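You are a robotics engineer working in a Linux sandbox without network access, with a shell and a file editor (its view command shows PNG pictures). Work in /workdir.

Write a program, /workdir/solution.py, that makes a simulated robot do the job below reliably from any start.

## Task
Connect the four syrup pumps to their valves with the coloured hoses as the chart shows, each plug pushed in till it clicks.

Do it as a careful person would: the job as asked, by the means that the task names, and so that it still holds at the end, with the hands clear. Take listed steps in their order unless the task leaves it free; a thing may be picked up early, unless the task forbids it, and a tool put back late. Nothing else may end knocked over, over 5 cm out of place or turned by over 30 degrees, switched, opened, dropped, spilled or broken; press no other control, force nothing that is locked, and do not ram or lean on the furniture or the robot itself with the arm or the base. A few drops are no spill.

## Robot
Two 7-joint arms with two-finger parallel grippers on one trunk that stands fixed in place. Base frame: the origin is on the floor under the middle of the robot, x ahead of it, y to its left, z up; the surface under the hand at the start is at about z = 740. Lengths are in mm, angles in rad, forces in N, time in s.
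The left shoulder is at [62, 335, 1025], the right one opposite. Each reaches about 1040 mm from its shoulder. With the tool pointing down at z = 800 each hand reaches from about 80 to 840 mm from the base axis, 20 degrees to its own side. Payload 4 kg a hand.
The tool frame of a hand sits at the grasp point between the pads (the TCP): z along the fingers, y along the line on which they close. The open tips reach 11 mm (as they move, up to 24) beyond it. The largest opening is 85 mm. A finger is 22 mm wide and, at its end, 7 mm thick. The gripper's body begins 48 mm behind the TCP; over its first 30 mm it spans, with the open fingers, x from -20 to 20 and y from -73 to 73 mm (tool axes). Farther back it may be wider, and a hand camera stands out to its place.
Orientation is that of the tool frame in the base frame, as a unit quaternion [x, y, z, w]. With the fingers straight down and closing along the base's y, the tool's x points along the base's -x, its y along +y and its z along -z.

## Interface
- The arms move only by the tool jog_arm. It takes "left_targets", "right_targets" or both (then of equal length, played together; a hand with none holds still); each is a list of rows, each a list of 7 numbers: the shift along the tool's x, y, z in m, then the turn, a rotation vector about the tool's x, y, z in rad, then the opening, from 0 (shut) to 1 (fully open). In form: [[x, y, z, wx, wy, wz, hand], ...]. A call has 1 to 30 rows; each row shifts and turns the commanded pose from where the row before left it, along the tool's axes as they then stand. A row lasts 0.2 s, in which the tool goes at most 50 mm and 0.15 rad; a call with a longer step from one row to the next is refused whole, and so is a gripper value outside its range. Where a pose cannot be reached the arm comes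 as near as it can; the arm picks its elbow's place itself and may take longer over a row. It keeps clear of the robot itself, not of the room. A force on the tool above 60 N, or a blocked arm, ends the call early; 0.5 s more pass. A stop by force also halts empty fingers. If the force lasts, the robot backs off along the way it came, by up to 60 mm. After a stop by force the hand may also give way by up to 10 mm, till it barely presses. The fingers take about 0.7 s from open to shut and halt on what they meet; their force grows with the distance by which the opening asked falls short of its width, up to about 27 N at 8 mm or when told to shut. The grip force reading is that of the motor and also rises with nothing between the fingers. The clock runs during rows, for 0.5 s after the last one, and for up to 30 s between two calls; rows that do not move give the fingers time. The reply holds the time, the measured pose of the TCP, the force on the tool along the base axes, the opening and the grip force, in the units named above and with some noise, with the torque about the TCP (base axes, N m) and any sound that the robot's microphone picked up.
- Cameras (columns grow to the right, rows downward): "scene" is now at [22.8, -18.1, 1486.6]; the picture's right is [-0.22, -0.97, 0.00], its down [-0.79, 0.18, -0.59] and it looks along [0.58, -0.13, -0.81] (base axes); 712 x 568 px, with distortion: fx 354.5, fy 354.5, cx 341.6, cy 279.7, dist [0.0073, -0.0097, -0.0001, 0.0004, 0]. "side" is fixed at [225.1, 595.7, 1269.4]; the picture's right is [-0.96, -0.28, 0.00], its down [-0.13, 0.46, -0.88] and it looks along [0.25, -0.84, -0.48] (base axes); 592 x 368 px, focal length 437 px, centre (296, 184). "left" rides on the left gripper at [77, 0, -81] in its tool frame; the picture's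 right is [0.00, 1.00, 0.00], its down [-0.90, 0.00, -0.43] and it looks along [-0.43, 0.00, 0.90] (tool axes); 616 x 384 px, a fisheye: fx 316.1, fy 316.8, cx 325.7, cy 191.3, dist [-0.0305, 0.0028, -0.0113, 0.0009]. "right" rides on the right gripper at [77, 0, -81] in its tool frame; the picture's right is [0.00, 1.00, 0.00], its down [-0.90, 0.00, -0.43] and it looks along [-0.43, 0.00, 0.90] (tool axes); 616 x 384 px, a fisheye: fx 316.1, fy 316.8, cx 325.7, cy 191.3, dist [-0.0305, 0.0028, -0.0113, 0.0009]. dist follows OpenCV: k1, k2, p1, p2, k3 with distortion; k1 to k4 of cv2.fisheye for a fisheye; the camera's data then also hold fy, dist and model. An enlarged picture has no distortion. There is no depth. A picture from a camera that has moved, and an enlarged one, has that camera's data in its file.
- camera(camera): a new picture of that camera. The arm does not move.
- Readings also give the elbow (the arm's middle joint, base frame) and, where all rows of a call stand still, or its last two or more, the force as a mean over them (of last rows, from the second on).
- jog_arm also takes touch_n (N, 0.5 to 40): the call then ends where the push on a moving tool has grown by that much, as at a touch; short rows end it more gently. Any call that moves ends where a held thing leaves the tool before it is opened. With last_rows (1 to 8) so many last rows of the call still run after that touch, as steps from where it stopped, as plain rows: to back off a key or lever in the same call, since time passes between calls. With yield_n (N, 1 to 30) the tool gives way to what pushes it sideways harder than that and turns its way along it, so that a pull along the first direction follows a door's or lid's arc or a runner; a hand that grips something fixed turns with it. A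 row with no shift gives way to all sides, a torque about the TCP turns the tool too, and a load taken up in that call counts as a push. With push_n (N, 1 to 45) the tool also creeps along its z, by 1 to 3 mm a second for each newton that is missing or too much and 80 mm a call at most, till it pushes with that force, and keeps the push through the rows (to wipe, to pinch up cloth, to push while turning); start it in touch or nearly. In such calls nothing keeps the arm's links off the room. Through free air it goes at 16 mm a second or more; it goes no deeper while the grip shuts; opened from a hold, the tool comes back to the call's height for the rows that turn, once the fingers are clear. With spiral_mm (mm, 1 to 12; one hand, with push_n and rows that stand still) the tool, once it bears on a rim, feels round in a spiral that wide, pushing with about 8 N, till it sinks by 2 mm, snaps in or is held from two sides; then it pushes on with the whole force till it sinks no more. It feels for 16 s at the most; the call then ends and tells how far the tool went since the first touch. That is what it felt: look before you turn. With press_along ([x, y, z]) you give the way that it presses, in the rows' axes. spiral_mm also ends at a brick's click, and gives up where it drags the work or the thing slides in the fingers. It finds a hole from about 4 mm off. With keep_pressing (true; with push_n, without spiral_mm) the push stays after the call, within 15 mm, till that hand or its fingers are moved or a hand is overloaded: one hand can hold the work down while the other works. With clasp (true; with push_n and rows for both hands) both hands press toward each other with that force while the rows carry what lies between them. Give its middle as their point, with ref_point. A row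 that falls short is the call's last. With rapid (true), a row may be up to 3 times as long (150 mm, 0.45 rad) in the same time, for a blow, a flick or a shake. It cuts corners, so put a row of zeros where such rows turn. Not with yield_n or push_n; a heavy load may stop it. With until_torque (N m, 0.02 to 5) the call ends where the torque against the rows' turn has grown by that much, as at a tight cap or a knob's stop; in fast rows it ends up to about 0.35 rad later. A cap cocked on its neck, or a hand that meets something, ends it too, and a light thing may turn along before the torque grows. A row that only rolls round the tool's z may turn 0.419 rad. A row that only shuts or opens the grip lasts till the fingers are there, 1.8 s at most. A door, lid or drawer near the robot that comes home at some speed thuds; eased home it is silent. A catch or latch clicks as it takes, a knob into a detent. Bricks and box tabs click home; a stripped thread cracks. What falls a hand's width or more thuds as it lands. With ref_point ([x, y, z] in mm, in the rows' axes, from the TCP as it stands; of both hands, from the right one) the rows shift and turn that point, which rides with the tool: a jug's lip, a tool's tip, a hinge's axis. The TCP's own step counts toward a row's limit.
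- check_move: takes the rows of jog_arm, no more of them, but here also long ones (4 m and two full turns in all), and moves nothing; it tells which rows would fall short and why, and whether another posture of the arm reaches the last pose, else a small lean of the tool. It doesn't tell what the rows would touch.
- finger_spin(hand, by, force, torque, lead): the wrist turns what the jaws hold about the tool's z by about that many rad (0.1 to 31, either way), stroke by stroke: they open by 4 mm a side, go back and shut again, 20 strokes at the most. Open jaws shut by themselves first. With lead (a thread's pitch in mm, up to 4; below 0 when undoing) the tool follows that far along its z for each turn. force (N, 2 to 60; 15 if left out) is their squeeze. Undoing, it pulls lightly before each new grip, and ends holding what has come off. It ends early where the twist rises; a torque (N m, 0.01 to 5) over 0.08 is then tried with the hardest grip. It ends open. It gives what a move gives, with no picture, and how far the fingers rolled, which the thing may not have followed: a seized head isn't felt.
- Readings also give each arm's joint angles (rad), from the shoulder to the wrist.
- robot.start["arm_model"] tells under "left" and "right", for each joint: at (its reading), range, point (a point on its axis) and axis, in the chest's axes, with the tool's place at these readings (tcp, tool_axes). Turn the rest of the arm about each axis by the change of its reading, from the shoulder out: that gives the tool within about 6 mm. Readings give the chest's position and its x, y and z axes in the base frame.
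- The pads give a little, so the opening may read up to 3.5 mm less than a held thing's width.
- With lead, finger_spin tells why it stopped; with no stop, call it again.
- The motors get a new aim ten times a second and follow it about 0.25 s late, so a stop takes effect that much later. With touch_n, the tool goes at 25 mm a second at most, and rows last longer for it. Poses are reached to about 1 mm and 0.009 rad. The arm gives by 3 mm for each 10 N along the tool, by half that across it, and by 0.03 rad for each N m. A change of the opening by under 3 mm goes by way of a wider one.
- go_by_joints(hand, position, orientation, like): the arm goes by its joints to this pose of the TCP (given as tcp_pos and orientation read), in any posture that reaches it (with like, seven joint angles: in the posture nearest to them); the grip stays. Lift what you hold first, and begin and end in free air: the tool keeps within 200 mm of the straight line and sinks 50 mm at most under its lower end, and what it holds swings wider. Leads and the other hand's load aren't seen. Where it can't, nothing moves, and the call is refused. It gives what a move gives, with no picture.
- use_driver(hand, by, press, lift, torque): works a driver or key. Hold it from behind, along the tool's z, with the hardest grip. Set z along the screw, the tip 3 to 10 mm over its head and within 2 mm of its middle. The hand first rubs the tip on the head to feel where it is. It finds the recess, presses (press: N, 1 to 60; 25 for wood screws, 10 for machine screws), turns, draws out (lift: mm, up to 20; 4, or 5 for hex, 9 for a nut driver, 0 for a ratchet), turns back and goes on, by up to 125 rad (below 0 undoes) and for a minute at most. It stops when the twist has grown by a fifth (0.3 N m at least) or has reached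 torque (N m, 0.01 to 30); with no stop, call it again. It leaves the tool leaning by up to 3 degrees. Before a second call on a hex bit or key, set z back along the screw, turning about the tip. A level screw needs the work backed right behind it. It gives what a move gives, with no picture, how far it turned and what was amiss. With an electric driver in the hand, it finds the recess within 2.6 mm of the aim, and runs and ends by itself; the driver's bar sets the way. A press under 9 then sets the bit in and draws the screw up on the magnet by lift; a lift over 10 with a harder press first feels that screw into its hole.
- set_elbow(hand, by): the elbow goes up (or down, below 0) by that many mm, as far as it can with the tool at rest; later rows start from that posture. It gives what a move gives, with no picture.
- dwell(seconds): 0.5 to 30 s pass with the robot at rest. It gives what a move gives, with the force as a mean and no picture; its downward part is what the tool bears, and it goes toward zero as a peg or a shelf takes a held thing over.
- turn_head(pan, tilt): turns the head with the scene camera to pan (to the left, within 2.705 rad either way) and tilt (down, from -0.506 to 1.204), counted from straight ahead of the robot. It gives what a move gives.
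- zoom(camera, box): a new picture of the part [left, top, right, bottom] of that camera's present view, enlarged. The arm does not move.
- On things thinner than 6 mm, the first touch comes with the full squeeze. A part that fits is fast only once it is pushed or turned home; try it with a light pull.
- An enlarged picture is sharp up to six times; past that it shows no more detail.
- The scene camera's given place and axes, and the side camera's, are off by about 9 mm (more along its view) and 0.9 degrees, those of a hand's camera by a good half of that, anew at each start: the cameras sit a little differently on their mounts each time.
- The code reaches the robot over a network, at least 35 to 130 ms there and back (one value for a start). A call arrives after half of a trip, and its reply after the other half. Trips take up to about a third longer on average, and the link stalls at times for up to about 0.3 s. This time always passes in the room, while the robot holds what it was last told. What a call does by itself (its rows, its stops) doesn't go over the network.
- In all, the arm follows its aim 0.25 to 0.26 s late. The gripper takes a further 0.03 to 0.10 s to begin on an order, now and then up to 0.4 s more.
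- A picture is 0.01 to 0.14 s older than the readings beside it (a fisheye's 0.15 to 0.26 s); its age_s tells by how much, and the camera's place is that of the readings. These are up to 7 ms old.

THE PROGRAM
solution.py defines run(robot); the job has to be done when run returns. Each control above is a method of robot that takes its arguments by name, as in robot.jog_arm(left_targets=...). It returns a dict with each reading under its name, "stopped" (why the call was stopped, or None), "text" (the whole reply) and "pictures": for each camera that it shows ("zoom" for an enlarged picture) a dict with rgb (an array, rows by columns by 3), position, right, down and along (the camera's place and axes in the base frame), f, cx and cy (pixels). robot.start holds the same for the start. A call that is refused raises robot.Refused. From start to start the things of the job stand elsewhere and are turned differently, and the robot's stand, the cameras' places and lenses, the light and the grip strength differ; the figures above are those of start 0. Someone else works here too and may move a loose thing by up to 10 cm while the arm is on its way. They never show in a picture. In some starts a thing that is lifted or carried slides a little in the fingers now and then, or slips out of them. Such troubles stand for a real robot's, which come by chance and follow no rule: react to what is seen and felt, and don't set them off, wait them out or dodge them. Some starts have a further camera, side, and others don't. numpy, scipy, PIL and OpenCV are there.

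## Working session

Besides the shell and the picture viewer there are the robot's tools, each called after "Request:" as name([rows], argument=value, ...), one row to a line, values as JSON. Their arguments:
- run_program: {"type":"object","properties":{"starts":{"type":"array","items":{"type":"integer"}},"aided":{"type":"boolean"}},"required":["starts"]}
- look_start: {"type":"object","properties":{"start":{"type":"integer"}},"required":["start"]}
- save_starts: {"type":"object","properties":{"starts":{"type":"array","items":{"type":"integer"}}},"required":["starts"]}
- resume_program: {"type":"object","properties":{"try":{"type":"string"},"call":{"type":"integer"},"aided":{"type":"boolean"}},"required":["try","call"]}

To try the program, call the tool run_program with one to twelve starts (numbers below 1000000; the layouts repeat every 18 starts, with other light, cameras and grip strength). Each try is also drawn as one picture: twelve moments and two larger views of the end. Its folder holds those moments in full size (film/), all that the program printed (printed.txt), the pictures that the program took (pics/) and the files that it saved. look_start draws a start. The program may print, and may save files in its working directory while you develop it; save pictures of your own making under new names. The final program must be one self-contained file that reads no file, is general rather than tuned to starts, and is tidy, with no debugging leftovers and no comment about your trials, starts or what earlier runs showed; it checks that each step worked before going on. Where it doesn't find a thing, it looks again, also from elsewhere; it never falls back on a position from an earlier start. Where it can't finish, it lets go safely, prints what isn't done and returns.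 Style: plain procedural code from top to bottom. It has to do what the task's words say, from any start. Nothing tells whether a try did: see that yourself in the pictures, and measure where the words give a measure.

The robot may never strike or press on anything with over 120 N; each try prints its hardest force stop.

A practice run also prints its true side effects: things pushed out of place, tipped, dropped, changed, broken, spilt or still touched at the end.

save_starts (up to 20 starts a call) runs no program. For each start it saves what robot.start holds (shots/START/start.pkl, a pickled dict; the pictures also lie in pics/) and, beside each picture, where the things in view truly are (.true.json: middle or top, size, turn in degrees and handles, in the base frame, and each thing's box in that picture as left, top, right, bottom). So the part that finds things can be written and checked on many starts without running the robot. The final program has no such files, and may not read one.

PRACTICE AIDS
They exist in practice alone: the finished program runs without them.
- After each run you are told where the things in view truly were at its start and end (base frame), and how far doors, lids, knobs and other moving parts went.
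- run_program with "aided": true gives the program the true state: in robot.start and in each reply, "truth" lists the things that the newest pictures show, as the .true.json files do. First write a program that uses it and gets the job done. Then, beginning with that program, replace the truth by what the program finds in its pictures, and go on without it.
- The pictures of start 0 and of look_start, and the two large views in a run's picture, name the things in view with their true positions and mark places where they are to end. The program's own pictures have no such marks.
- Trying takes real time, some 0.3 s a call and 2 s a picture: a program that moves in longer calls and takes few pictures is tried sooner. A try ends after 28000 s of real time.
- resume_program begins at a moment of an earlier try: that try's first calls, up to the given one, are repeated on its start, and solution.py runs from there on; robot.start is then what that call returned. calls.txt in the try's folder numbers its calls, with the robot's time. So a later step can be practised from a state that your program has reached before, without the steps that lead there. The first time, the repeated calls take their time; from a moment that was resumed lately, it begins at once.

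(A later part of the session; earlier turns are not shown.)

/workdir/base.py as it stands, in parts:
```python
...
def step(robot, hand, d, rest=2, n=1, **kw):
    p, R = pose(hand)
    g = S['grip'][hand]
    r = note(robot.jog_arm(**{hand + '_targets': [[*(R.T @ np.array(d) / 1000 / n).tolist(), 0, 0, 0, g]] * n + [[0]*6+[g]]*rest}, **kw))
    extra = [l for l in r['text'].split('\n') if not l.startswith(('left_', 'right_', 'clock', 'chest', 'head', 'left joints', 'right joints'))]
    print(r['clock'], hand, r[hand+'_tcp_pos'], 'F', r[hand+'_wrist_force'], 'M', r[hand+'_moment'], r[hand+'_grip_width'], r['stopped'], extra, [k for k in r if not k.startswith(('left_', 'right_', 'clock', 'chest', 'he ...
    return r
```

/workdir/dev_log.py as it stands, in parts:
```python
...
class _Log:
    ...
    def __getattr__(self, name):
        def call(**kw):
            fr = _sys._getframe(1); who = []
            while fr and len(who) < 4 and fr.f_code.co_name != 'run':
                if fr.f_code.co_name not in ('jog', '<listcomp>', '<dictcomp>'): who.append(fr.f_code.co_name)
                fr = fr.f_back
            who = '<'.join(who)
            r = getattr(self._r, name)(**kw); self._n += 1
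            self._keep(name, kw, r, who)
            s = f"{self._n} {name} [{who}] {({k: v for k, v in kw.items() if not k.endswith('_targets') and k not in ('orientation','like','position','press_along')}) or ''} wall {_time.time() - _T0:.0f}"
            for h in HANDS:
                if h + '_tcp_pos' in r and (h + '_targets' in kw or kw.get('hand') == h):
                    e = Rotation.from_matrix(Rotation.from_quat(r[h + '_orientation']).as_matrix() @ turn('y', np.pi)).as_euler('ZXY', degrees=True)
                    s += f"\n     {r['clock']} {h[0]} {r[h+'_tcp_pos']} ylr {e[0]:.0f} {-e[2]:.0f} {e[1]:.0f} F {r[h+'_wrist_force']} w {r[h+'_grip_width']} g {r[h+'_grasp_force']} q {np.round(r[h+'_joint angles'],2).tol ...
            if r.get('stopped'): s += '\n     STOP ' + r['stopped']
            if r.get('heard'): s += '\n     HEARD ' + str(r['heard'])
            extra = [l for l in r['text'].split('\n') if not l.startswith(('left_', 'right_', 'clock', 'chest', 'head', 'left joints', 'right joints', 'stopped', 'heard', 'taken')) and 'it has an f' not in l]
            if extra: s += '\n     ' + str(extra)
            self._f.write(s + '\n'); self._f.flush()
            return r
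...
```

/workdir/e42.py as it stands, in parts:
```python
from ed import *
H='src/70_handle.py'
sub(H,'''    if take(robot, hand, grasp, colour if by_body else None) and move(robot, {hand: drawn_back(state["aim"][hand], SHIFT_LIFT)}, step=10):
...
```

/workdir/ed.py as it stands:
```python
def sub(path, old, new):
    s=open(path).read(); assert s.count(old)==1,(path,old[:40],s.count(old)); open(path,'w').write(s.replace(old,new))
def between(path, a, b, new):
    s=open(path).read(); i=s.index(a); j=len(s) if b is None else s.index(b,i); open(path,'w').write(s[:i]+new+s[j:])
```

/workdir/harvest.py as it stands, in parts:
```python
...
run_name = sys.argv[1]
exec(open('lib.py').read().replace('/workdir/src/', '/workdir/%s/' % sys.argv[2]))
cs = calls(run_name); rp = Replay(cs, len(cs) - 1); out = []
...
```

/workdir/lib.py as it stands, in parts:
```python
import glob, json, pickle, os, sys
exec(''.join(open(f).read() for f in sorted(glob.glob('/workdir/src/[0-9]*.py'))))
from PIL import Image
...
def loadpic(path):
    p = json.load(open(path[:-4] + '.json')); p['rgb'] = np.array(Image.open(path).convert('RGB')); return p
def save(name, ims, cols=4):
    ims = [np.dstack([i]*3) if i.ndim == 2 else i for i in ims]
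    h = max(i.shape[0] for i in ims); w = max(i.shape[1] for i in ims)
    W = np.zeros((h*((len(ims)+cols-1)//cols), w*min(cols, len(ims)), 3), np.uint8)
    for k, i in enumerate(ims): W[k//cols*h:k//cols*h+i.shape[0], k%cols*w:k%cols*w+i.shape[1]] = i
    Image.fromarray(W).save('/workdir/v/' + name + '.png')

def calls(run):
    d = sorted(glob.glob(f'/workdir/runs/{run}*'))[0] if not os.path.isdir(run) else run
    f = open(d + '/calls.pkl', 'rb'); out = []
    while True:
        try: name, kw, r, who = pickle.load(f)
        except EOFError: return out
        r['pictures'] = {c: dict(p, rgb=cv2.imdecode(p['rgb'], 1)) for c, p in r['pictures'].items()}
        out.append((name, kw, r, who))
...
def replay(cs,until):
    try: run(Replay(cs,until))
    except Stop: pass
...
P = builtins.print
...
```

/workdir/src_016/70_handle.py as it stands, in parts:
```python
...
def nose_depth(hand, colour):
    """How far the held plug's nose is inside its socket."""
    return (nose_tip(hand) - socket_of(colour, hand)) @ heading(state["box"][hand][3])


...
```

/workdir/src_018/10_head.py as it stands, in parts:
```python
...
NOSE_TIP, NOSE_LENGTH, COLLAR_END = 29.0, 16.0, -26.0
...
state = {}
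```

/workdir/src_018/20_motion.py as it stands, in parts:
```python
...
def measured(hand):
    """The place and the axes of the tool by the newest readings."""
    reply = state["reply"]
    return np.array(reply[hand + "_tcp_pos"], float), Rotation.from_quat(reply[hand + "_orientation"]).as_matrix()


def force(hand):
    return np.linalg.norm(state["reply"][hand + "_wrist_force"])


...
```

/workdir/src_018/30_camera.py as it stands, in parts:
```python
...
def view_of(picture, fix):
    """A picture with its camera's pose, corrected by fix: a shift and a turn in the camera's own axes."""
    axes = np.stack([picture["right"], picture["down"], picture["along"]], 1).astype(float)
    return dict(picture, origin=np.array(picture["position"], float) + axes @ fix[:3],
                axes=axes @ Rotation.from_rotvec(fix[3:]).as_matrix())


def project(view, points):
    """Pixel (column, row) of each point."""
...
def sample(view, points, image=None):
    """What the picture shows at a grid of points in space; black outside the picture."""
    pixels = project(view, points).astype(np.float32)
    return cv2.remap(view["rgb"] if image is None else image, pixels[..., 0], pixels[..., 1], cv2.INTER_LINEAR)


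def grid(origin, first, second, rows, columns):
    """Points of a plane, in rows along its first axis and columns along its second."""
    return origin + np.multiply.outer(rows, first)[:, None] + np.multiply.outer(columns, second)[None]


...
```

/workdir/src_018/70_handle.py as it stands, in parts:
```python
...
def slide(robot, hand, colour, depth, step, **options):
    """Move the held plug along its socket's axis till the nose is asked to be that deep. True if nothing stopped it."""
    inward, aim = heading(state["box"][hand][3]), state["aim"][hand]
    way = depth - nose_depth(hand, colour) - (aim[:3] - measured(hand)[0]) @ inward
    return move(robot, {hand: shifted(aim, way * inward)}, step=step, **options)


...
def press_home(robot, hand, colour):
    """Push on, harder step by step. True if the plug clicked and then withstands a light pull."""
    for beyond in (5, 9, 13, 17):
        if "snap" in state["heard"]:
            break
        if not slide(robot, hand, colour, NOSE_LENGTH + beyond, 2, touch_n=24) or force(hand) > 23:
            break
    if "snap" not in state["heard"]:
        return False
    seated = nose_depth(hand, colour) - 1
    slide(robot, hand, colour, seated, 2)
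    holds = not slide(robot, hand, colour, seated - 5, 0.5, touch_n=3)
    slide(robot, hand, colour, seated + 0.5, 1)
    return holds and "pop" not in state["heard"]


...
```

```bash
cd /workdir && python3 - <<'EOF'
from ed import *
sub('src/70_handle.py','''    seated = nose_depth(hand, colour) - 1
    slide(robot, hand, colour, seated, 2)
    holds = not slide(robot, hand, colour, seated - 5, 0.5, touch_n=3)
    slide(robot, hand, colour, seated + 0.5, 1)
''','''    seated = nose_depth(hand, colour)
    slide(robot, hand, colour, seated - 1, 2)
    holds = not slide(robot, hand, colour, seated - 6, 0.5, touch_n=3)
    slide(robot, hand, colour, seated + 1.2, 1)
''')
sub('src/70_handle.py','''"""Push on, harder step by step. True if the plug clicked and then withstands a light pull."""''','''"""Push on, harder step by step. True if the plug clicked and withstands a light pull; it ends pressed in."""''')
EOF
./build.sh && python3 -c "import solution" && cp -r src src_019 && tail -32 solution.py && md5sum solution.py
```

```text
                return None
            state["heard"] = ""
        survey(robot, idle + sum(state["setbacks"].values()))
        colour, shift = next_step() or (None, None)
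        if shift:
            work_on(robot, shift_end, colour, **shift)
        elif colour:
            work_on(robot, connect, colour)
        else:
            idle += 1
            state["failed"].clear()
            if idle == MOST_IDLE_LOOKS:
                return "no plug was found that can be taken"
    return "the plugs could not all be pushed in"


def run(robot):
    begin(robot)
    try:
        trouble = do_job(robot)
    except robot.Refused as refusal:
        trouble = f"a move was refused ({refusal})"
    with contextlib.suppress(robot.Refused):
        if state["held"]:
            aim = state["aim"]
            set_down(robot, {hand: shifted(aim[hand], (TABLE + FINGER_TIP + 3 - aim[hand][2]) * UP)
                             for hand in state["held"]})
        rest(robot, HANDS)
    if trouble is None:
        print("All four hoses are connected.")
    else:
        print(f"Not done: {trouble}. Hoses not connected: {', '.join(waiting()) or 'none, but one may be loose'}.")
63770475a60c3b6bfd0f5786bcbfc407  solution.py
```

Request:
run_program(starts=[360,361,362,363,364,365,366,367,368])

```text
start 360: the program ran to its end; ended at 373 s after 244 calls; force stops 0; side effects: none; picture: runs/019_start360/film.png
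truly, at the start (base frame, mm): brown hose middle [480.0, -94.0, 745.0]; brown plug middle [515.0, 163.0, 749.0], turned -8.0 degrees; brown plug middle [445.0, -350.0, 749.0], turned 172.0 degrees; yellow hose middle [550.0, -146.0, 745.0]; yellow plug middle [566.0, 113.0, 749.0], turned -3.0 degrees; yellow plug middle [535.0, -404.0, 749.0], turned 177.0 degrees; green hose middle [391.0, -211.0, 745.0]; green plug middle [385.0, 48.0, 749.0], turned 1.0 degrees; green plug middle [396.0, -470.0, 749.0], turned -179.0 degrees; red hose middle [508.0, -207.0, 745.0]; red plug middle [528.0, 51.0, 749.0], turned -5.0 degrees; red plug middle [488.0, -465.0, 749.0], turned 176.0 degrees; scrap tray middle [600.0, 300.0, 754.0], turned -90.0 degrees; thumb nut middle [530.0, 436.0, 832.0], turned -90.0 degrees
truly, at the end (base frame, mm): brown hose middle [516.0, -118.0, 770.0]; brown plug middle [634.0, 45.0, 785.0], turned -89.0 degrees; brown plug middle [633.0, -259.0, 785.0], turned -91.0 degrees; yellow hose middle [533.0, -197.0, 766.0]; yellow plug middle [634.0, -10.0, 785.0], turned -88.0 degrees; yellow plug middle [634.0, -369.0, 785.0], turned -92.0 degrees; green hose middle [529.0, -250.0, 777.0]; green plug middle [634.0, -65.0, 785.0], turned -88.0 degrees; green plug middle [633.0, -424.0, 785.0], turned -92.0 degrees; red hose middle [503.0, -234.0, 764.0]; red plug middle [634.0, -120.0, 785.0], turned -90.0 degrees; red plug middle [634.0, -315.0, 785.0], turned -90.0 degrees; thumb nut middle [530.0, 436.0, 832.0], turned -90.0 degrees; clamp plate middle [530.0, 500.0, 820.0], turned -90.0 degrees; scrap tray middle [600.0, 300.0, 754.0], turned -90.0 degrees
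The yellow hose has clicked in at both ends.
The red hose has clicked in at both ends.
The brown hose has clicked in at both ends.
The green hose has clicked in at both ends.
All four hoses are connected.

start 361: the program ran to its end; ended at 308 s after 203 calls; force stops 0; side effects: none; picture: runs/019_start361/film.png
truly, at the start (base frame, mm): brown hose middle [387.0, 5.0, 745.0]; brown plug middle [428.0, 261.0, 749.0], turned -9.0 degrees; brown plug middle [346.0, -251.0, 749.0], turned 171.0 degrees; yellow hose middle [525.0, -28.0, 745.0]; yellow plug middle [524.0, 231.0, 749.0], turned 0.0 degrees; yellow plug middle [526.0, -287.0, 749.0], turned -180.0 degrees; green hose middle [304.0, -64.0, 745.0]; green plug middle [290.0, 194.0, 749.0], turned 3.0 degrees; green plug middle [317.0, -323.0, 749.0], turned -177.0 degrees; red hose middle [492.0, -103.0, 745.0]; red plug middle [465.0, 155.0, 749.0], turned 6.0 degrees; red plug middle [519.0, -360.0, 749.0], turned -174.0 degrees; scrap tray middle [550.0, 400.0, 754.0], turned -90.0 degrees
truly, at the end (base frame, mm): brown hose middle [466.0, -19.0, 772.0]; brown plug middle [584.0, 145.0, 785.0], turned -89.0 degrees; brown plug middle [584.0, -160.0, 785.0], turned -91.0 degrees; yellow hose middle [482.0, -97.0, 773.0]; yellow plug middle [584.0, 90.0, 785.0], turned -88.0 degrees; yellow plug middle [584.0, -269.0, 785.0], turned -92.0 degrees; green hose middle [479.0, -151.0, 780.0]; green plug middle [583.0, 35.0, 785.0], turned -88.0 degrees; green plug middle [583.0, -324.0, 785.0], turned -92.0 degrees; red hose middle [454.0, -135.0, 761.0]; red plug middle [584.0, -20.0, 785.0], turned -90.0 degrees; red plug middle [584.0, -215.0, 785.0], turned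 -89.0 degrees; thumb nut middle [480.0, 536.0, 832.0], turned -90.0 degrees; scrap tray middle [550.0, 400.0, 754.0], turned -90.0 degrees; clamp plate middle [480.0, 600.0, 820.0], turned -90.0 degrees
The red hose has clicked in at both ends.
The yellow hose has clicked in at both ends.
The brown hose has clicked in at both ends.
The green hose has clicked in at both ends.
All four hoses are connected.

start 362: the program ran to its end; ended at 356 s after 225 calls; force stops 0; side effects: none; picture: runs/019_start362/film.png
truly, at the start (base frame, mm): brown hose middle [337.0, 4.0, 745.0]; brown plug middle [385.0, 259.0, 749.0], turned -11.0 degrees; brown plug middle [288.0, -250.0, 749.0], turned 169.0 degrees; yellow hose middle [459.0, -31.0, 745.0]; yellow plug middle [489.0, 226.0, 749.0], turned -7.0 degrees; yellow plug middle [433.0, -288.0, 749.0], turned 176.0 degrees; green hose middle [355.0, -138.0, 747.0]; green plug middle [350.0, 121.0, 750.0], turned 2.0 degrees; green plug middle [355.0, -397.0, 749.0], turned -180.0 degrees; red hose middle [417.0, -113.0, 745.0]; red plug middle [413.0, 146.0, 749.0], turned 1.0 degrees; red plug middle [419.0, -372.0, 749.0], turned -179.0 degrees; scrap tray middle [500.0, 400.0, 754.0], turned -90.0 degrees; hose chart middle [764.0, -133.0, 873.0], turned -91.0 degrees
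truly, at the end (base frame, mm): brown hose middle [416.0, -19.0, 774.0]; brown plug middle [534.0, 145.0, 785.0], turned -89.0 degrees; brown plug middle [534.0, -160.0, 785.0], turned -90.0 degrees; yellow hose middle [433.0, -97.0, 765.0]; yellow plug middle [534.0, 90.0, 785.0], turned -88.0 degrees; yellow plug middle [534.0, -269.0, 785.0], turned -92.0 degrees; green hose middle [430.0, -151.0, 775.0]; green plug middle [534.0, 35.0, 785.0], turned -88.0 degrees; green plug middle [534.0, -324.0, 785.0], turned -92.0 degrees; red hose middle [404.0, -134.0, 763.0]; red plug middle [534.0, -20.0, 785.0], turned -90.0 degrees; red plug middle [534.0, -215.0, 785.0], turned -90.0 degrees; thumb nut middle [430.0, 536.0, 832.0], turned -90.0 degrees; scrap tray middle [500.0, 400.0, 754.0], turned -90.0 degrees; clamp plate middle [430.0, 600.0, 820.0], turned -90.0 degrees
The yellow hose has clicked in at both ends.
The red hose has clicked in at both ends.
The green hose has clicked in at both ends.
The brown hose has clicked in at both ends.
All four hoses are connected.

start 363: the program ran to its end; ended at 363 s after 234 calls; force stops 0; side effects: none; picture: runs/019_start363/film.png
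truly, at the start (base frame, mm): brown hose middle [577.0, -28.0, 757.0]; brown plug middle [529.0, 227.0, 750.0], turned -85.0 degrees; brown plug middle [668.0, -271.0, 749.0], turned 115.0 degrees; yellow hose middle [606.0, -92.0, 745.0]; yellow plug middle [620.0, 167.0, 749.0], turned -3.0 degrees; yellow plug middle [592.0, -350.0, 749.0], turned 177.0 degrees; green hose middle [428.0, -122.0, 745.0]; green plug middle [414.0, 137.0, 749.0], turned 3.0 degrees; green plug middle [441.0, -380.0, 749.0], turned -177.0 degrees; red hose middle [456.0, 9.0, 745.0]; red plug middle [395.0, 261.0, 749.0], turned 13.0 degrees; red plug middle [516.0, -243.0, 749.0], turned -167.0 degrees
truly, at the end (base frame, mm): brown hose middle [568.0, -18.0, 764.0]; brown plug middle [684.0, 145.0, 785.0], turned -89.0 degrees; brown plug middle [684.0, -159.0, 785.0], turned -91.0 degrees; yellow hose middle [583.0, -96.0, 766.0]; yellow plug middle [684.0, 90.0, 785.0], turned -88.0 degrees; yellow plug middle [684.0, -269.0, 785.0], turned -92.0 degrees; green hose middle [580.0, -152.0, 777.0]; green plug middle [683.0, 35.0, 785.0], turned -88.0 degrees; green plug middle [684.0, -324.0, 785.0], turned -91.0 degrees; red hose middle [552.0, -134.0, 766.0]; red plug middle [684.0, -20.0, 785.0], turned -90.0 degrees; red plug middle [683.0, -215.0, 785.0], turned -89.0 degrees; thumb nut middle [580.0, 536.0, 832.0], turned -90.0 degrees; water valve middle [580.0, 568.0, 795.0], turned -90.0 degrees; clamp plate middle [580.0, 600.0, 820.0], turned -90.0 degrees; scrap tray middle [650.0, 400.0, 754.0], turned -90.0 degrees
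The yellow hose has clicked in at both ends.
The brown hose has clicked in at both ends.
The red hose has clicked in at both ends.
The green hose has clicked in at both ends.
All four hoses are connected.

start 364: the program ran to its end; ended at 333 s after 219 calls; force stops 0; side effects: none; picture: runs/019_start364/film.png
truly, at the start (base frame, mm): brown hose middle [487.0, 88.0, 745.0]; brown plug middle [498.0, 347.0, 749.0], turned -2.0 degrees; brown plug middle [476.0, -171.0, 749.0], turned 178.0 degrees; yellow hose middle [640.0, 48.0, 745.0]; yellow plug middle [653.0, 307.0, 749.0], turned -3.0 degrees; yellow plug middle [626.0, -210.0, 749.0], turned 177.0 degrees; green hose middle [424.0, 76.0, 745.0]; green plug middle [437.0, 334.0, 749.0], turned -3.0 degrees; green plug middle [411.0, -183.0, 749.0], turned 177.0 degrees; red hose middle [560.0, 47.0, 745.0]; red plug middle [587.0, 305.0, 749.0], turned -6.0 degrees; red plug middle [532.0, -210.0, 749.0], turned 174.0 degrees; scrap tray middle [650.0, 500.0, 754.0], turned -90.0 degrees; thumb nut middle [580.0, 636.0, 832.0], turned -90.0 degrees
truly, at the end (base frame, mm): brown hose middle [567.0, 82.0, 769.0]; brown plug middle [684.0, 245.0, 785.0], turned -89.0 degrees; brown plug middle [684.0, -59.0, 785.0], turned -91.0 degrees; yellow hose middle [583.0, 3.0, 766.0]; yellow plug middle [684.0, 190.0, 785.0], turned -88.0 degrees; yellow plug middle [684.0, -169.0, 785.0], turned -92.0 degrees; green hose middle [580.0, -51.0, 777.0]; green plug middle [684.0, 135.0, 785.0], turned -89.0 degrees; green plug middle [684.0, -224.0, 785.0], turned -92.0 degrees; red hose middle [553.0, -34.0, 764.0]; red plug middle [684.0, 80.0, 785.0], turned -90.0 degrees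; red plug middle [684.0, -115.0, 785.0], turned -90.0 degrees; thumb nut middle [580.0, 636.0, 832.0], turned -90.0 degrees; scrap tray middle [650.0, 500.0, 754.0], turned -90.0 degrees
The yellow hose has clicked in at both ends.
The red hose has clicked in at both ends.
The brown hose has clicked in at both ends.
The green hose has clicked in at both ends.
All four hoses are connected.

start 365: the program ran to its end; ended at 490 s after 300 calls; force stops 0; side effects: none; picture: runs/019_start365/film.png
truly, at the start (base frame, mm): brown hose middle [442.0, -18.0, 745.0]; brown plug middle [410.0, 238.0, 749.0], turned 4.0 degrees; brown plug middle [446.0, -279.0, 749.0], turned -176.0 degrees; yellow hose middle [584.0, 7.0, 748.0]; yellow plug middle [522.0, 260.0, 749.0], turned 10.0 degrees; yellow plug middle [660.0, -240.0, 750.0], turned -163.0 degrees; green hose middle [429.0, -140.0, 745.0]; green plug middle [428.0, 122.0, 749.0], turned 4.0 degrees; green plug middle [466.0, -395.0, 749.0], turned -175.0 degrees; red hose middle [596.0, -123.0, 745.0]; red plug middle [679.0, 123.0, 749.0], turned -19.0 degrees; red plug middle [517.0, -369.0, 749.0], turned 163.0 degrees
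truly, at the end (base frame, mm): brown hose middle [566.0, -19.0, 777.0]; brown plug middle [684.0, 145.0, 785.0], turned -90.0 degrees; brown plug middle [684.0, -160.0, 785.0], turned -90.0 degrees; yellow hose middle [581.0, -98.0, 773.0]; yellow plug middle [684.0, 89.0, 785.0], turned -88.0 degrees; yellow plug middle [684.0, -269.0, 785.0], turned -92.0 degrees; green hose middle [580.0, -152.0, 777.0]; green plug middle [684.0, 34.0, 785.0], turned -88.0 degrees; green plug middle [684.0, -324.0, 785.0], turned -92.0 degrees; red hose middle [554.0, -134.0, 761.0]; red plug middle [683.0, -20.0, 785.0], turned -90.0 degrees; red plug middle [684.0, -215.0, 785.0], turned -90.0 degrees; thumb nut middle [580.0, 536.0, 832.0], turned -90.0 degrees; water valve middle [580.0, 568.0, 795.0], turned -90.0 degrees; clamp plate middle [580.0, 600.0, 820.0], turned -90.0 degrees; scrap tray middle [650.0, 400.0, 754.0], turned -90.0 degrees
The red hose has clicked in at both ends.
The yellow hose has clicked in at both ends.
The green hose has clicked in at both ends.
The brown hose has clicked in at both ends.
All four hoses are connected.

start 366: the program ran to its end; ended at 424 s after 269 calls; force stops 0; side effects: none; picture: runs/019_start366/film.png
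truly, at the start (base frame, mm): brown hose middle [534.0, -29.0, 745.0]; brown plug middle [502.0, 228.0, 749.0], turned 7.0 degrees; brown plug middle [566.0, -286.0, 749.0], turned -173.0 degrees; yellow hose middle [590.0, -52.0, 745.0]; yellow plug middle [545.0, 204.0, 749.0], turned 10.0 degrees; yellow plug middle [638.0, -306.0, 749.0], turned -168.0 degrees; green hose middle [431.0, -118.0, 745.0]; green plug middle [446.0, 141.0, 749.0], turned -3.0 degrees; green plug middle [417.0, -377.0, 749.0], turned 177.0 degrees; red hose middle [612.0, -117.0, 750.0]; red plug middle [623.0, 145.0, 749.0], turned 1.0 degrees; red plug middle [600.0, -375.0, 749.0], turned 180.0 degrees
truly, at the end (base frame, mm): brown hose middle [568.0, -69.0, 763.0]; brown plug middle [684.0, 95.0, 785.0], turned -88.0 degrees; brown plug middle [684.0, -209.0, 785.0], turned -91.0 degrees; yellow hose middle [585.0, -149.0, 781.0]; yellow plug middle [684.0, 40.0, 785.0], turned -88.0 degrees; yellow plug middle [684.0, -319.0, 785.0], turned -92.0 degrees; green hose middle [577.0, -196.0, 778.0]; green plug middle [684.0, -15.0, 785.0], turned -89.0 degrees; green plug middle [684.0, -374.0, 785.0], turned -92.0 degrees; red hose middle [553.0, -179.0, 765.0]; red plug middle [684.0, -70.0, 785.0], turned -90.0 degrees; red plug middle [684.0, -265.0, 785.0], turned -89.0 degrees; thumb nut middle [580.0, 486.0, 832.0], turned -90.0 degrees; clamp plate middle [580.0, 550.0, 820.0], turned -90.0 degrees; scrap tray middle [650.0, 350.0, 754.0], turned -90.0 degrees
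The brown hose has clicked in at both ends.
The red hose has clicked in at both ends.
The yellow hose has clicked in at both ends.
The green hose has clicked in at both ends.
All four hoses are connected.

start 367: the program ran to its end; ended at 386 s after 238 calls; force stops 0; side effects: none; picture: runs/019_start367/film.png
truly, at the start (base frame, mm): brown hose middle [367.0, -141.0, 745.0]; brown plug middle [368.0, 119.0, 749.0], turned 0.0 degrees; brown plug middle [364.0, -399.0, 749.0], turned 180.0 degrees; yellow hose middle [547.0, -209.0, 745.0]; yellow plug middle [556.0, 50.0, 749.0], turned -2.0 degrees; yellow plug middle [537.0, -468.0, 749.0], turned 178.0 degrees; green hose middle [308.0, -131.0, 745.0]; green plug middle [294.0, 128.0, 749.0], turned 3.0 degrees; green plug middle [322.0, -389.0, 749.0], turned -177.0 degrees; red hose middle [428.0, -233.0, 745.0]; red plug middle [481.0, 21.0, 749.0], turned -12.0 degrees; red plug middle [375.0, -486.0, 749.0], turned 168.0 degrees; scrap tray middle [550.0, 300.0, 754.0], turned -90.0 degrees; hose chart middle [818.0, -177.0, 873.0], turned -89.0 degrees
truly, at the end (base frame, mm): brown hose middle [466.0, -119.0, 772.0]; brown plug middle [583.0, 45.0, 785.0], turned -89.0 degrees; brown plug middle [583.0, -260.0, 785.0], turned -91.0 degrees; yellow hose middle [482.0, -197.0, 773.0]; yellow plug middle [584.0, -10.0, 785.0], turned -88.0 degrees; yellow plug middle [584.0, -369.0, 785.0], turned -92.0 degrees; green hose middle [480.0, -251.0, 780.0]; green plug middle [584.0, -65.0, 785.0], turned -88.0 degrees; green plug middle [584.0, -424.0, 785.0], turned -91.0 degrees; red hose middle [454.0, -235.0, 761.0]; red plug middle [584.0, -120.0, 785.0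], turned -90.0 degrees; red plug middle [584.0, -315.0, 785.0], turned -90.0 degrees; thumb nut middle [480.0, 436.0, 832.0], turned -90.0 degrees; clamp plate middle [480.0, 500.0, 820.0], turned -90.0 degrees; scrap tray middle [550.0, 300.0, 754.0], turned -90.0 degrees; leaflet middle [764.0, 500.0, 873.0], turned -90.0 degrees
The red hose has clicked in at both ends.
The yellow hose has clicked in at both ends.
The brown hose has clicked in at both ends.
The green hose has clicked in at both ends.
All four hoses are connected.

start 368: the program ran to its end; ended at 350 s after 219 calls; force stops 0; side effects: none; picture: runs/019_start368/film.png
truly, at the start (base frame, mm): brown hose middle [403.0, -147.0, 745.0]; brown plug middle [408.0, 112.0, 749.0], turned 0.0 degrees; brown plug middle [397.0, -406.0, 749.0], turned 179.0 degrees; yellow hose middle [454.0, -53.0, 748.0]; yellow plug middle [400.0, 201.0, 749.0], turned 12.0 degrees; yellow plug middle [519.0, -302.0, 750.0], turned -163.0 degrees; green hose middle [358.0, -34.0, 745.0]; green plug middle [382.0, 224.0, 749.0], turned -5.0 degrees; green plug middle [333.0, -292.0, 749.0], turned 175.0 degrees; red hose middle [471.0, -85.0, 746.0]; red plug middle [526.0, 168.0, 751.0], turned 166.0 degrees; red plug middle [435.0, -342.0, 751.0], turned -4.0 degrees; scrap tray middle [550.0, 350.0, 754.0], turned -90.0 degrees; thumb nut middle [480.0, 486.0, 832.0], turned -90.0 degrees
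truly, at the end (base frame, mm): brown hose middle [467.0, -69.0, 771.0]; brown plug middle [584.0, 95.0, 785.0], turned -89.0 degrees; brown plug middle [584.0, -210.0, 785.0], turned -91.0 degrees; yellow hose middle [481.0, -146.0, 769.0]; yellow plug middle [584.0, 39.0, 785.0], turned -88.0 degrees; yellow plug middle [582.0, -319.0, 785.0], turned -93.0 degrees; green hose middle [479.0, -200.0, 780.0]; green plug middle [584.0, -15.0, 785.0], turned -88.0 degrees; green plug middle [584.0, -374.0, 785.0], turned -92.0 degrees; red hose middle [453.0, -151.0, 766.0]; red plug middle [584.0, -70.0, 785.0], turned 89.0 degrees; red plug middle [583.0, -265.0, 785.0], turned 90.0 degrees; thumb nut middle [480.0, 486.0, 832.0], turned -90.0 degrees; clamp plate middle [480.0, 550.0, 820.0], turned -90.0 degrees; water valve middle [480.0, 518.0, 795.0], turned -90.0 degrees; scrap tray middle [550.0, 350.0, 754.0], turned -90.0 degrees
The yellow hose has clicked in at both ends.
The red hose has clicked in at both ends.
The brown hose has clicked in at both ends.
The green hose has clicked in at both ends.
All four hoses are connected.
```

```bash
cd /workdir && ls runs/019_start368 runs/019_start368/pics | head -80 | tr '\n' ' '; echo; sed -n '1,3p' runs/019_start368/calls.txt | cut -c1-300; grep -n -i 'snap\|pop\|thud' runs/019_start368/calls.txt | cut -c1-200 | head -20; f=$(ls shots/*/pics/*scene*.true.json shots/*/*scene*.true.json 2>/dev/null | head -1); head -c 900 $f
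```

```text
runs/019_start368: calls.txt film film.png pics printed.txt solution.py  runs/019_start368/pics: 000_left.json 000_left.png 000_right.json 000_right.png 000_scene.json 000_scene.png 000_side.json 000_side.png 005_left.json 005_left.png 006_right.json 006_right.png 010_zoom.json 010_zoom.png 012_zoom.json 012_zoom.png 015_zoom.json 015_zoom.png 017_zoom.json 017_zoom.png 021_zoom.json 021_zoom.png 023_zoom.json 023_zoom.png 026_zoom.json 026_zoom.png 028_zoom.json 028_zoom.png 032_zoom.json 032_zoom.png 036_zoom.json 036_zoom.png 039_zoom.json 039_zoom.png 041_zoom.json 041_zoom.png 042_zoom.json 042_zoom.png 045_zoom.json 045_zoom.png 048_zoom.json 048_zoom.png 063_zoom.json 063_zoom.png 064_zoom.json 064_zoom.png 067_zoom.json 067_zoom.png 068_zoom.json 068_zoom.png 071_zoom.json 071_zoom.png 076_zoom.json 076_zoom.png 080_zoom.json 080_zoom.png 085_zoom.json 085_zoom.png 091_zoom.json 091_zoom.png 099_zoom.json 099_zoom.png 112_zoom.json 112_zoom.png 113_zoom.json 113_zoom.png 116_zoom.json 116_zoom.png 117_zoom.json 117_zoom.png 120_zoom.json 
1 2.9 s go_by_joints
2 10.8 s go_by_joints
3 13.3 s jog_arm
{"time_s": 0.0, "things": [{"name": "brown hose", "centre": [480.0, -94.0, 745.0], "corners": [[449.0, -323.0, 749.0], [449.0, -323.0, 749.0], [511.0, 135.0, 749.0], [511.0, 135.0, 749.0]], "top_z": 749.0, "box": [232, 297, 424, 316]}, {"name": "brown plug", "centre": [515.0, 163.0, 749.0], "size": [18.0, 18.0, 44.0], "yaw": -8.0, "tilt": 90, "foot_top_z": [740.0, 758.0], "box": [209, 310, 232, 320]}, {"name": "brown plug", "centre": [445.0, -350.0, 749.0], "size": [18.0, 18.0, 44.0], "yaw": 172.0, "tilt": 90, "foot_top_z": [740.0, 758.0], "box": [423, 292, 447, 302]}, {"name": "yellow hose", "centre": [550.0, -146.0, 745.0], "corners": [[536.0, -376.0, 749.0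], [536.0, -376.0, 749.0], [564.0, 85.0, 749.0], [564.0, 85.0, 749.0]], "top_z": 749.0, "box": [252, 265, 432, 293]}, {"name": "yellow plug", "centre": [566.0, 113.0, 749.0], "size": [18.0, 18.0, 44.0], "yaw": -3.0, "tilt": 90, "foot
```

View /workdir/runs/019_start368/film.png

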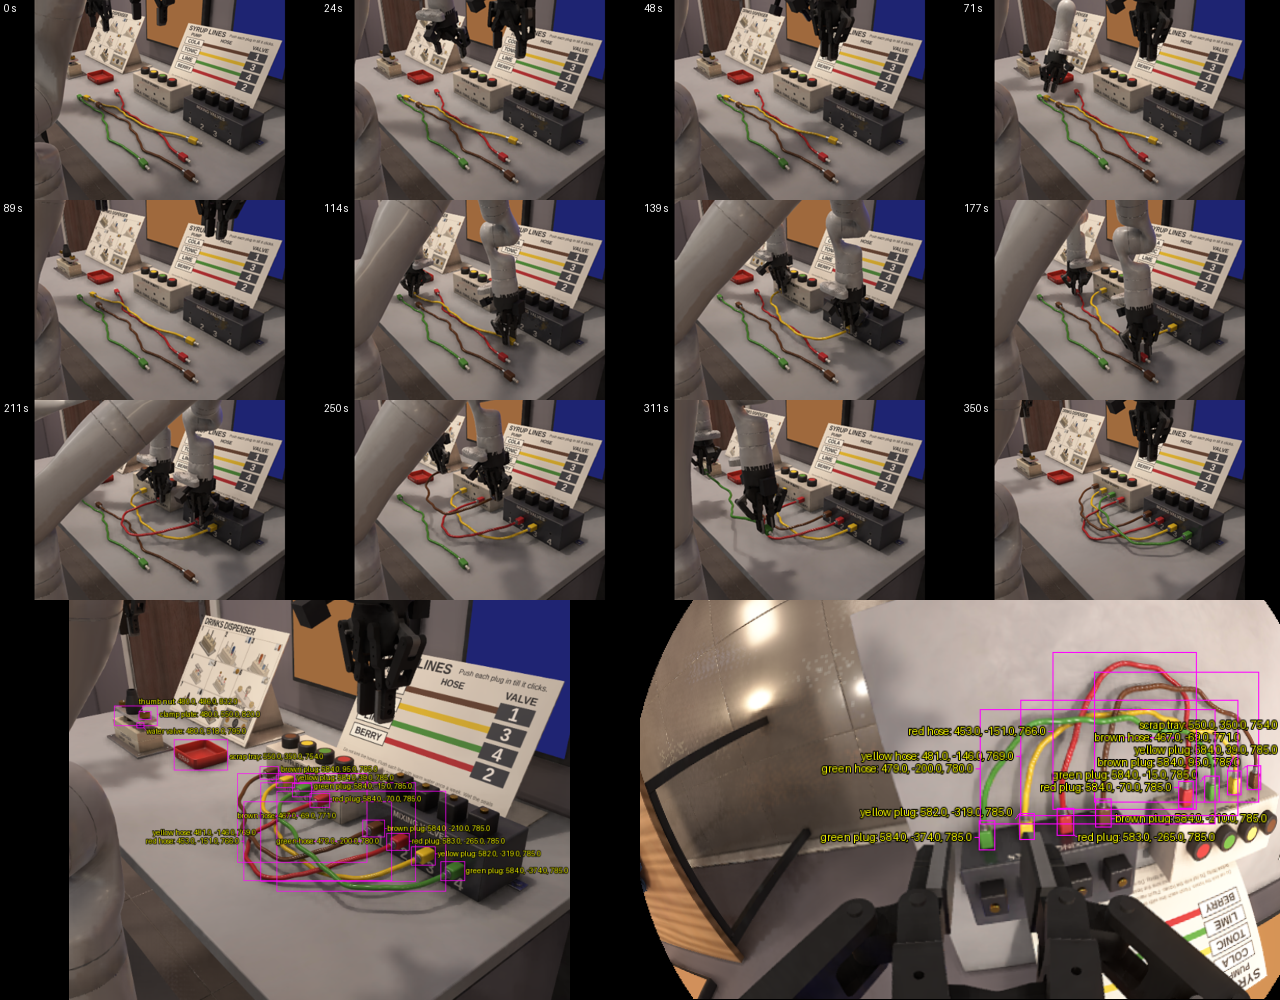

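```bash
cd /workdir && ls runs/019_start368/pics | grep png | tail -34 | tr '\n' ' '; python3 - <<'EOF'
exec(open('lib.py').read())
import glob
fs=sorted(glob.glob('runs/019_start368/pics/*zoom.png'))
ims=[]
sock=np.array([590,-320,785.])
for f in fs:
    n=int(f.split('/')[-1][:3])
    if n<100: continue
    p=loadpic(f); v=view_of(p,np.zeros(6))
    q=project(v,sock-[12,0,0]); h,w=p['rgb'].shape[:2]
    if 0<q[0]<w and 0<q[1]<h and (sock-v['origin'])@v['axes'][:,2]>0:
        g=sample(v,grid(sock+[0,0,4],[1,0,0],[0,1,0],np.arange(25,-60,-.25),np.arange(90,-90,-.25)))
        cv2.putText(g,f'{n} cam {np.round(v["origin"]).astype(int)}',(5,15),0,.5,(255,255,0),1); ims.append(g); P(n,p.get('camera'),np.round(v['origin']))
save('s',ims,2)
EOF
```

```text
091_zoom.png 099_zoom.png 112_zoom.png 113_zoom.png 116_zoom.png 117_zoom.png 120_zoom.png 125_zoom.png 128_zoom.png 133_zoom.png 139_zoom.png 148_zoom.png 160_zoom.png 161_zoom.png 164_zoom.png 165_zoom.png 168_zoom.png 172_zoom.png 176_zoom.png 180_zoom.png 186_zoom.png 195_zoom.png 207_zoom.png 208_zoom.png 210_zoom.png 211_zoom.png 214_zoom.png 219_zoom.png 222_zoom.png 226_zoom.png 232_zoom.png 239_zoom.png 251_zoom.png 254_zoom.png 113 None [ 329. -325. 1221.]
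161 None [ 323. -325. 1222.]
208 None [ 325. -326. 1223.]
254 None [ 576. -292. 1036.]
```

View /workdir/v/s.png

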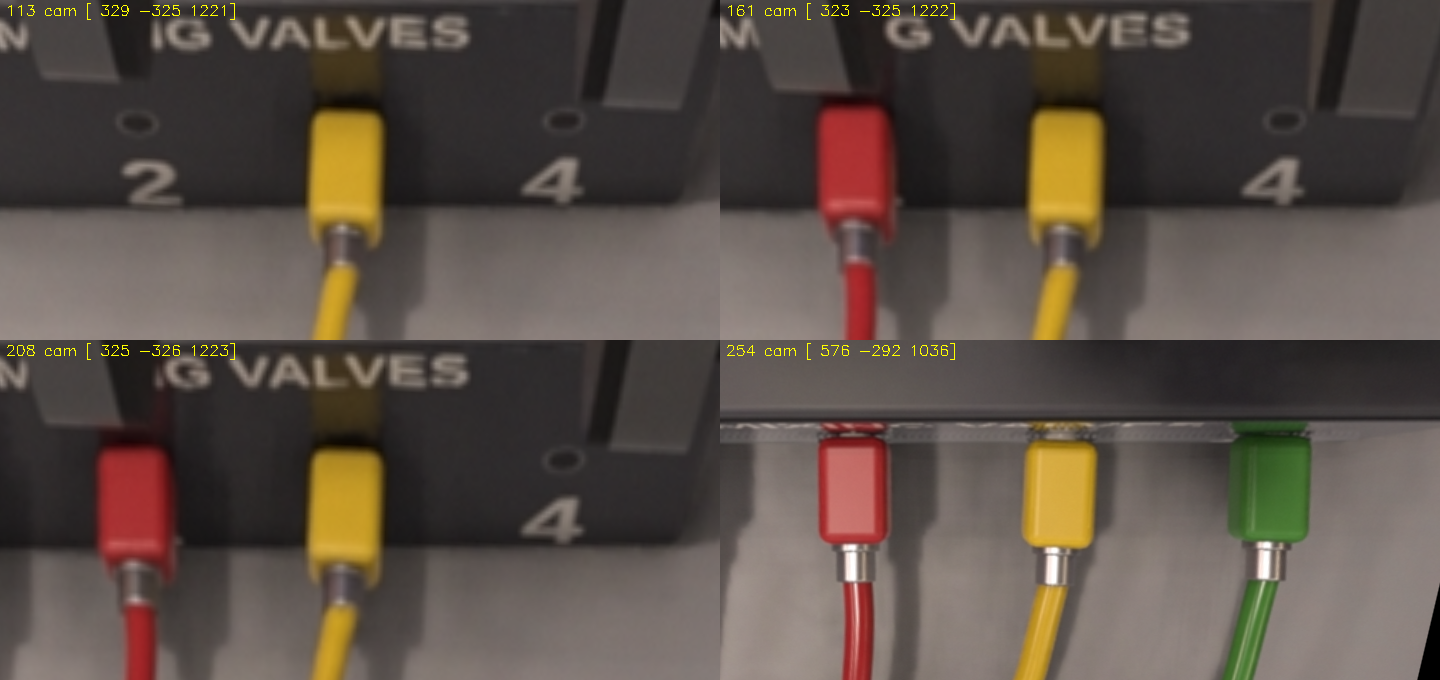

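```bash
cd /workdir && cat > t52.py <<'EOF'
import sys
exec(open('lib.py').read().replace('/workdir/src/', '/workdir/%s/' % sys.argv[1]))
_sl=slide; rows=[]
def slide(robot,hand,colour,depth,step,**o):
    r=_sl(robot,hand,colour,depth,step,**o)
    rows.append((hand[0],colour[0],depth,nose_depth(hand,colour),state['reply'][hand+'_wrist_force'][0],o.get('touch_n'),r,'snap' in str(state['reply'].get('heard')),measured(hand)[0][0],state['reply'][hand+'_grasp_force']))
    return r
for d in sys.argv[2:]:
    rows.clear(); cs=calls(d); replay(cs,len(cs)-1)
    P(d, 'grip',rows[0][-1])
    s=''
    for h,c,dep,nd,F,t,r,sn,x,g in rows:
        if t==6: 
            if s: P(s)
            s=f' {h}{c}'
        s+=f" | {dep:.0f}>{nd:.1f} F{F:.0f}{'' if r else ' stop'}{' SNAP' if sn else ''}"
    P(s)
EOF
python3 t52.py src_017 runs/017_start309 runs/017_start308 runs/017_start312
```

```text
runs/017_start309 grip 40.8
 ly | 9>8.4 F-4 | 21>14.8 F-15 SNAP | 14>14.8 F-2 | 9>14.8 F0 stop | 14>14.8 F3
 ry | 9>7.0 F-4 | 21>12.8 F-17 | 25>15.9 F-24 SNAP | 15>16.0 F2 | 10>16.0 F-0 stop | 15>16.0 F2
 lb | 9>7.8 F-4 | 21>15.2 F-14 SNAP | 14>15.2 F-1 | 9>15.2 F-0 stop | 15>15.2 F0
 rb | 9>6.1 F-5 | 21>16.0 F-11 SNAP | 15>16.1 F3 | 10>16.1 F0 stop | 16>16.1 F4
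 lr | 9>8.3 F-3 | 21>15.5 F-12 SNAP | 14>15.5 F3 | 9>15.5 F0 stop | 15>15.5 F3
 rr | 9>7.4 F1 stop | 21>14.9 F-10 | 25>16.4 F-14 SNAP | 15>16.3 F3 | 10>16.4 F0 stop | 16>16.3 F3
 lg | 9>8.3 F-3 | 21>15.3 F-12 SNAP | 14>15.3 F1 | 9>15.3 F1 stop | 15>15.2 F2
 rg | 9>8.1 F-3 | 21>14.9 F-13 | 25>18.8 F-14 SNAP | 18>18.9 F-1 | 13>18.9 F1 stop | 18>18.9 F-0
runs/017_start308 grip 26.5
 ly | 9>6.8 F2 stop | 21>13.5 F-10 SNAP | 13>13.5 F5 | 8>13.4 F0 stop | 13>13.5 F3
 ry | 9>7.6 F-3 | 21>14.5 F-12 | 25>19.0 F-13 SNAP | 18>19.0 F-0 | 13>19.0 F-0 stop | 18>19.0 F-0
 lr | 9>1.6 F-0 stop | 21>14.9 F-10 SNAP | 14>15.0 F3 | 9>15.0 F0 stop | 14>15.0 F2
 rr | 9>7.4 F-4 | 21>14.2 F-13 | 25>18.3 F-14 SNAP | 17>18.3 F2 | 12>18.4 F-0 stop | 18>18.3 F2
 lg | 9>6.4 F4 stop | 21>11.1 F-13 | 25>15.2 F-18 SNAP | 14>15.1 F2 | 9>15.1 F1 stop | 15>15.1 F0
 rg | 9>6.6 F-5 | 21>16.7 F-11 SNAP | 16>16.7 F-0 | 11>16.7 F-1 stop | 16>16.6 F0
 lb | 9>5.6 F2 stop | 21>14.1 F-11 SNAP | 13>14.1 F4 | 8>14.1 F1 stop | 14>14.1 F3
 rb | 9>7.4 F-2 | 21>14.5 F-10 | 25>18.9 F-11 SNAP | 18>18.9 F4 | 13>18.9 F-1 stop | 18>18.9 F3
runs/017_start312 grip 20.8
 lb | 9>8.5 F-4 | 21>15.2 F-14 SNAP | 14>15.2 F-2 | 9>15.1 F0 stop | 15>15.1 F0
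 rb | 9>2.4 F-1 stop | 21>14.4 F-14 | 25>18.1 F-14 SNAP | 17>18.2 F1 | 12>18.2 F1 stop | 18>18.2 F2
 ly | 9>7.8 F-4 | 21>14.2 F-15 SNAP | 13>14.2 F-1 | 8>14.2 F-1 stop | 14>14.1 F0
 ry | 9>6.6 F-4 | 21>16.1 F-10 | 25>17.7 F-15 SNAP | 17>17.8 F4 | 12>17.7 F0 stop | 17>17.7 F1
 lr | 9>1.2 F-1 stop | 21>14.5 F-13 SNAP | 13>14.4 F2 | 8>14.3 F1 stop | 14>14.3 F2
 rr | 9>3.8 F-1 stop | 21>15.3 F-11 | 25>19.8 F-12 SNAP | 19>19.9 F2 | 14>19.9 F-0 stop | 19>19.9 F2
 lg | 9>5.6 F3 stop | 21>13.7 F-10 SNAP | 13>13.7 F5 | 8>13.6 F-0 stop | 13>13.5 F2
 rg | 9>8.3 F-3 | 21>15.1 F-10 | 25>17.1 F-16 SNAP | 16>17.1 F3 | 11>17.1 F1 stop | 17>17.1 F3
```

```bash
cd /workdir && python3 - <<'EOF'
from ed import *
between('src/70_handle.py','def press_home','def push_in','''def press_home(robot, hand, colour):
    """Push on, harder step by step. True if the plug clicked and then withstands a light pull."""
    for beyond in (5, 9, 13, 17):
        if "snap" in state["heard"]:
            break
        if not slide(robot, hand, colour, NOSE_LENGTH + beyond, 2, touch_n=24) or force(hand) > 23:
            break
    if "snap" not in state["heard"]:
        return False
    clicked = nose_depth(hand, colour)
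    slide(robot, hand, colour, clicked - 1, 2)
    if slide(robot, hand, colour, clicked - 6, 0.5, touch_n=3):
        return False
    # The click comes a little before the plug's stop, so it is pressed the rest of the way.
    slide(robot, hand, colour, clicked + 10, 1, touch_n=16)
    slide(robot, hand, colour, nose_depth(hand, colour) + 0.5, 3)
    return "pop" not in state["heard"]


''')
EOF
./build.sh dev_log.py && cp -r src src_020
```

```text
(no output)
```

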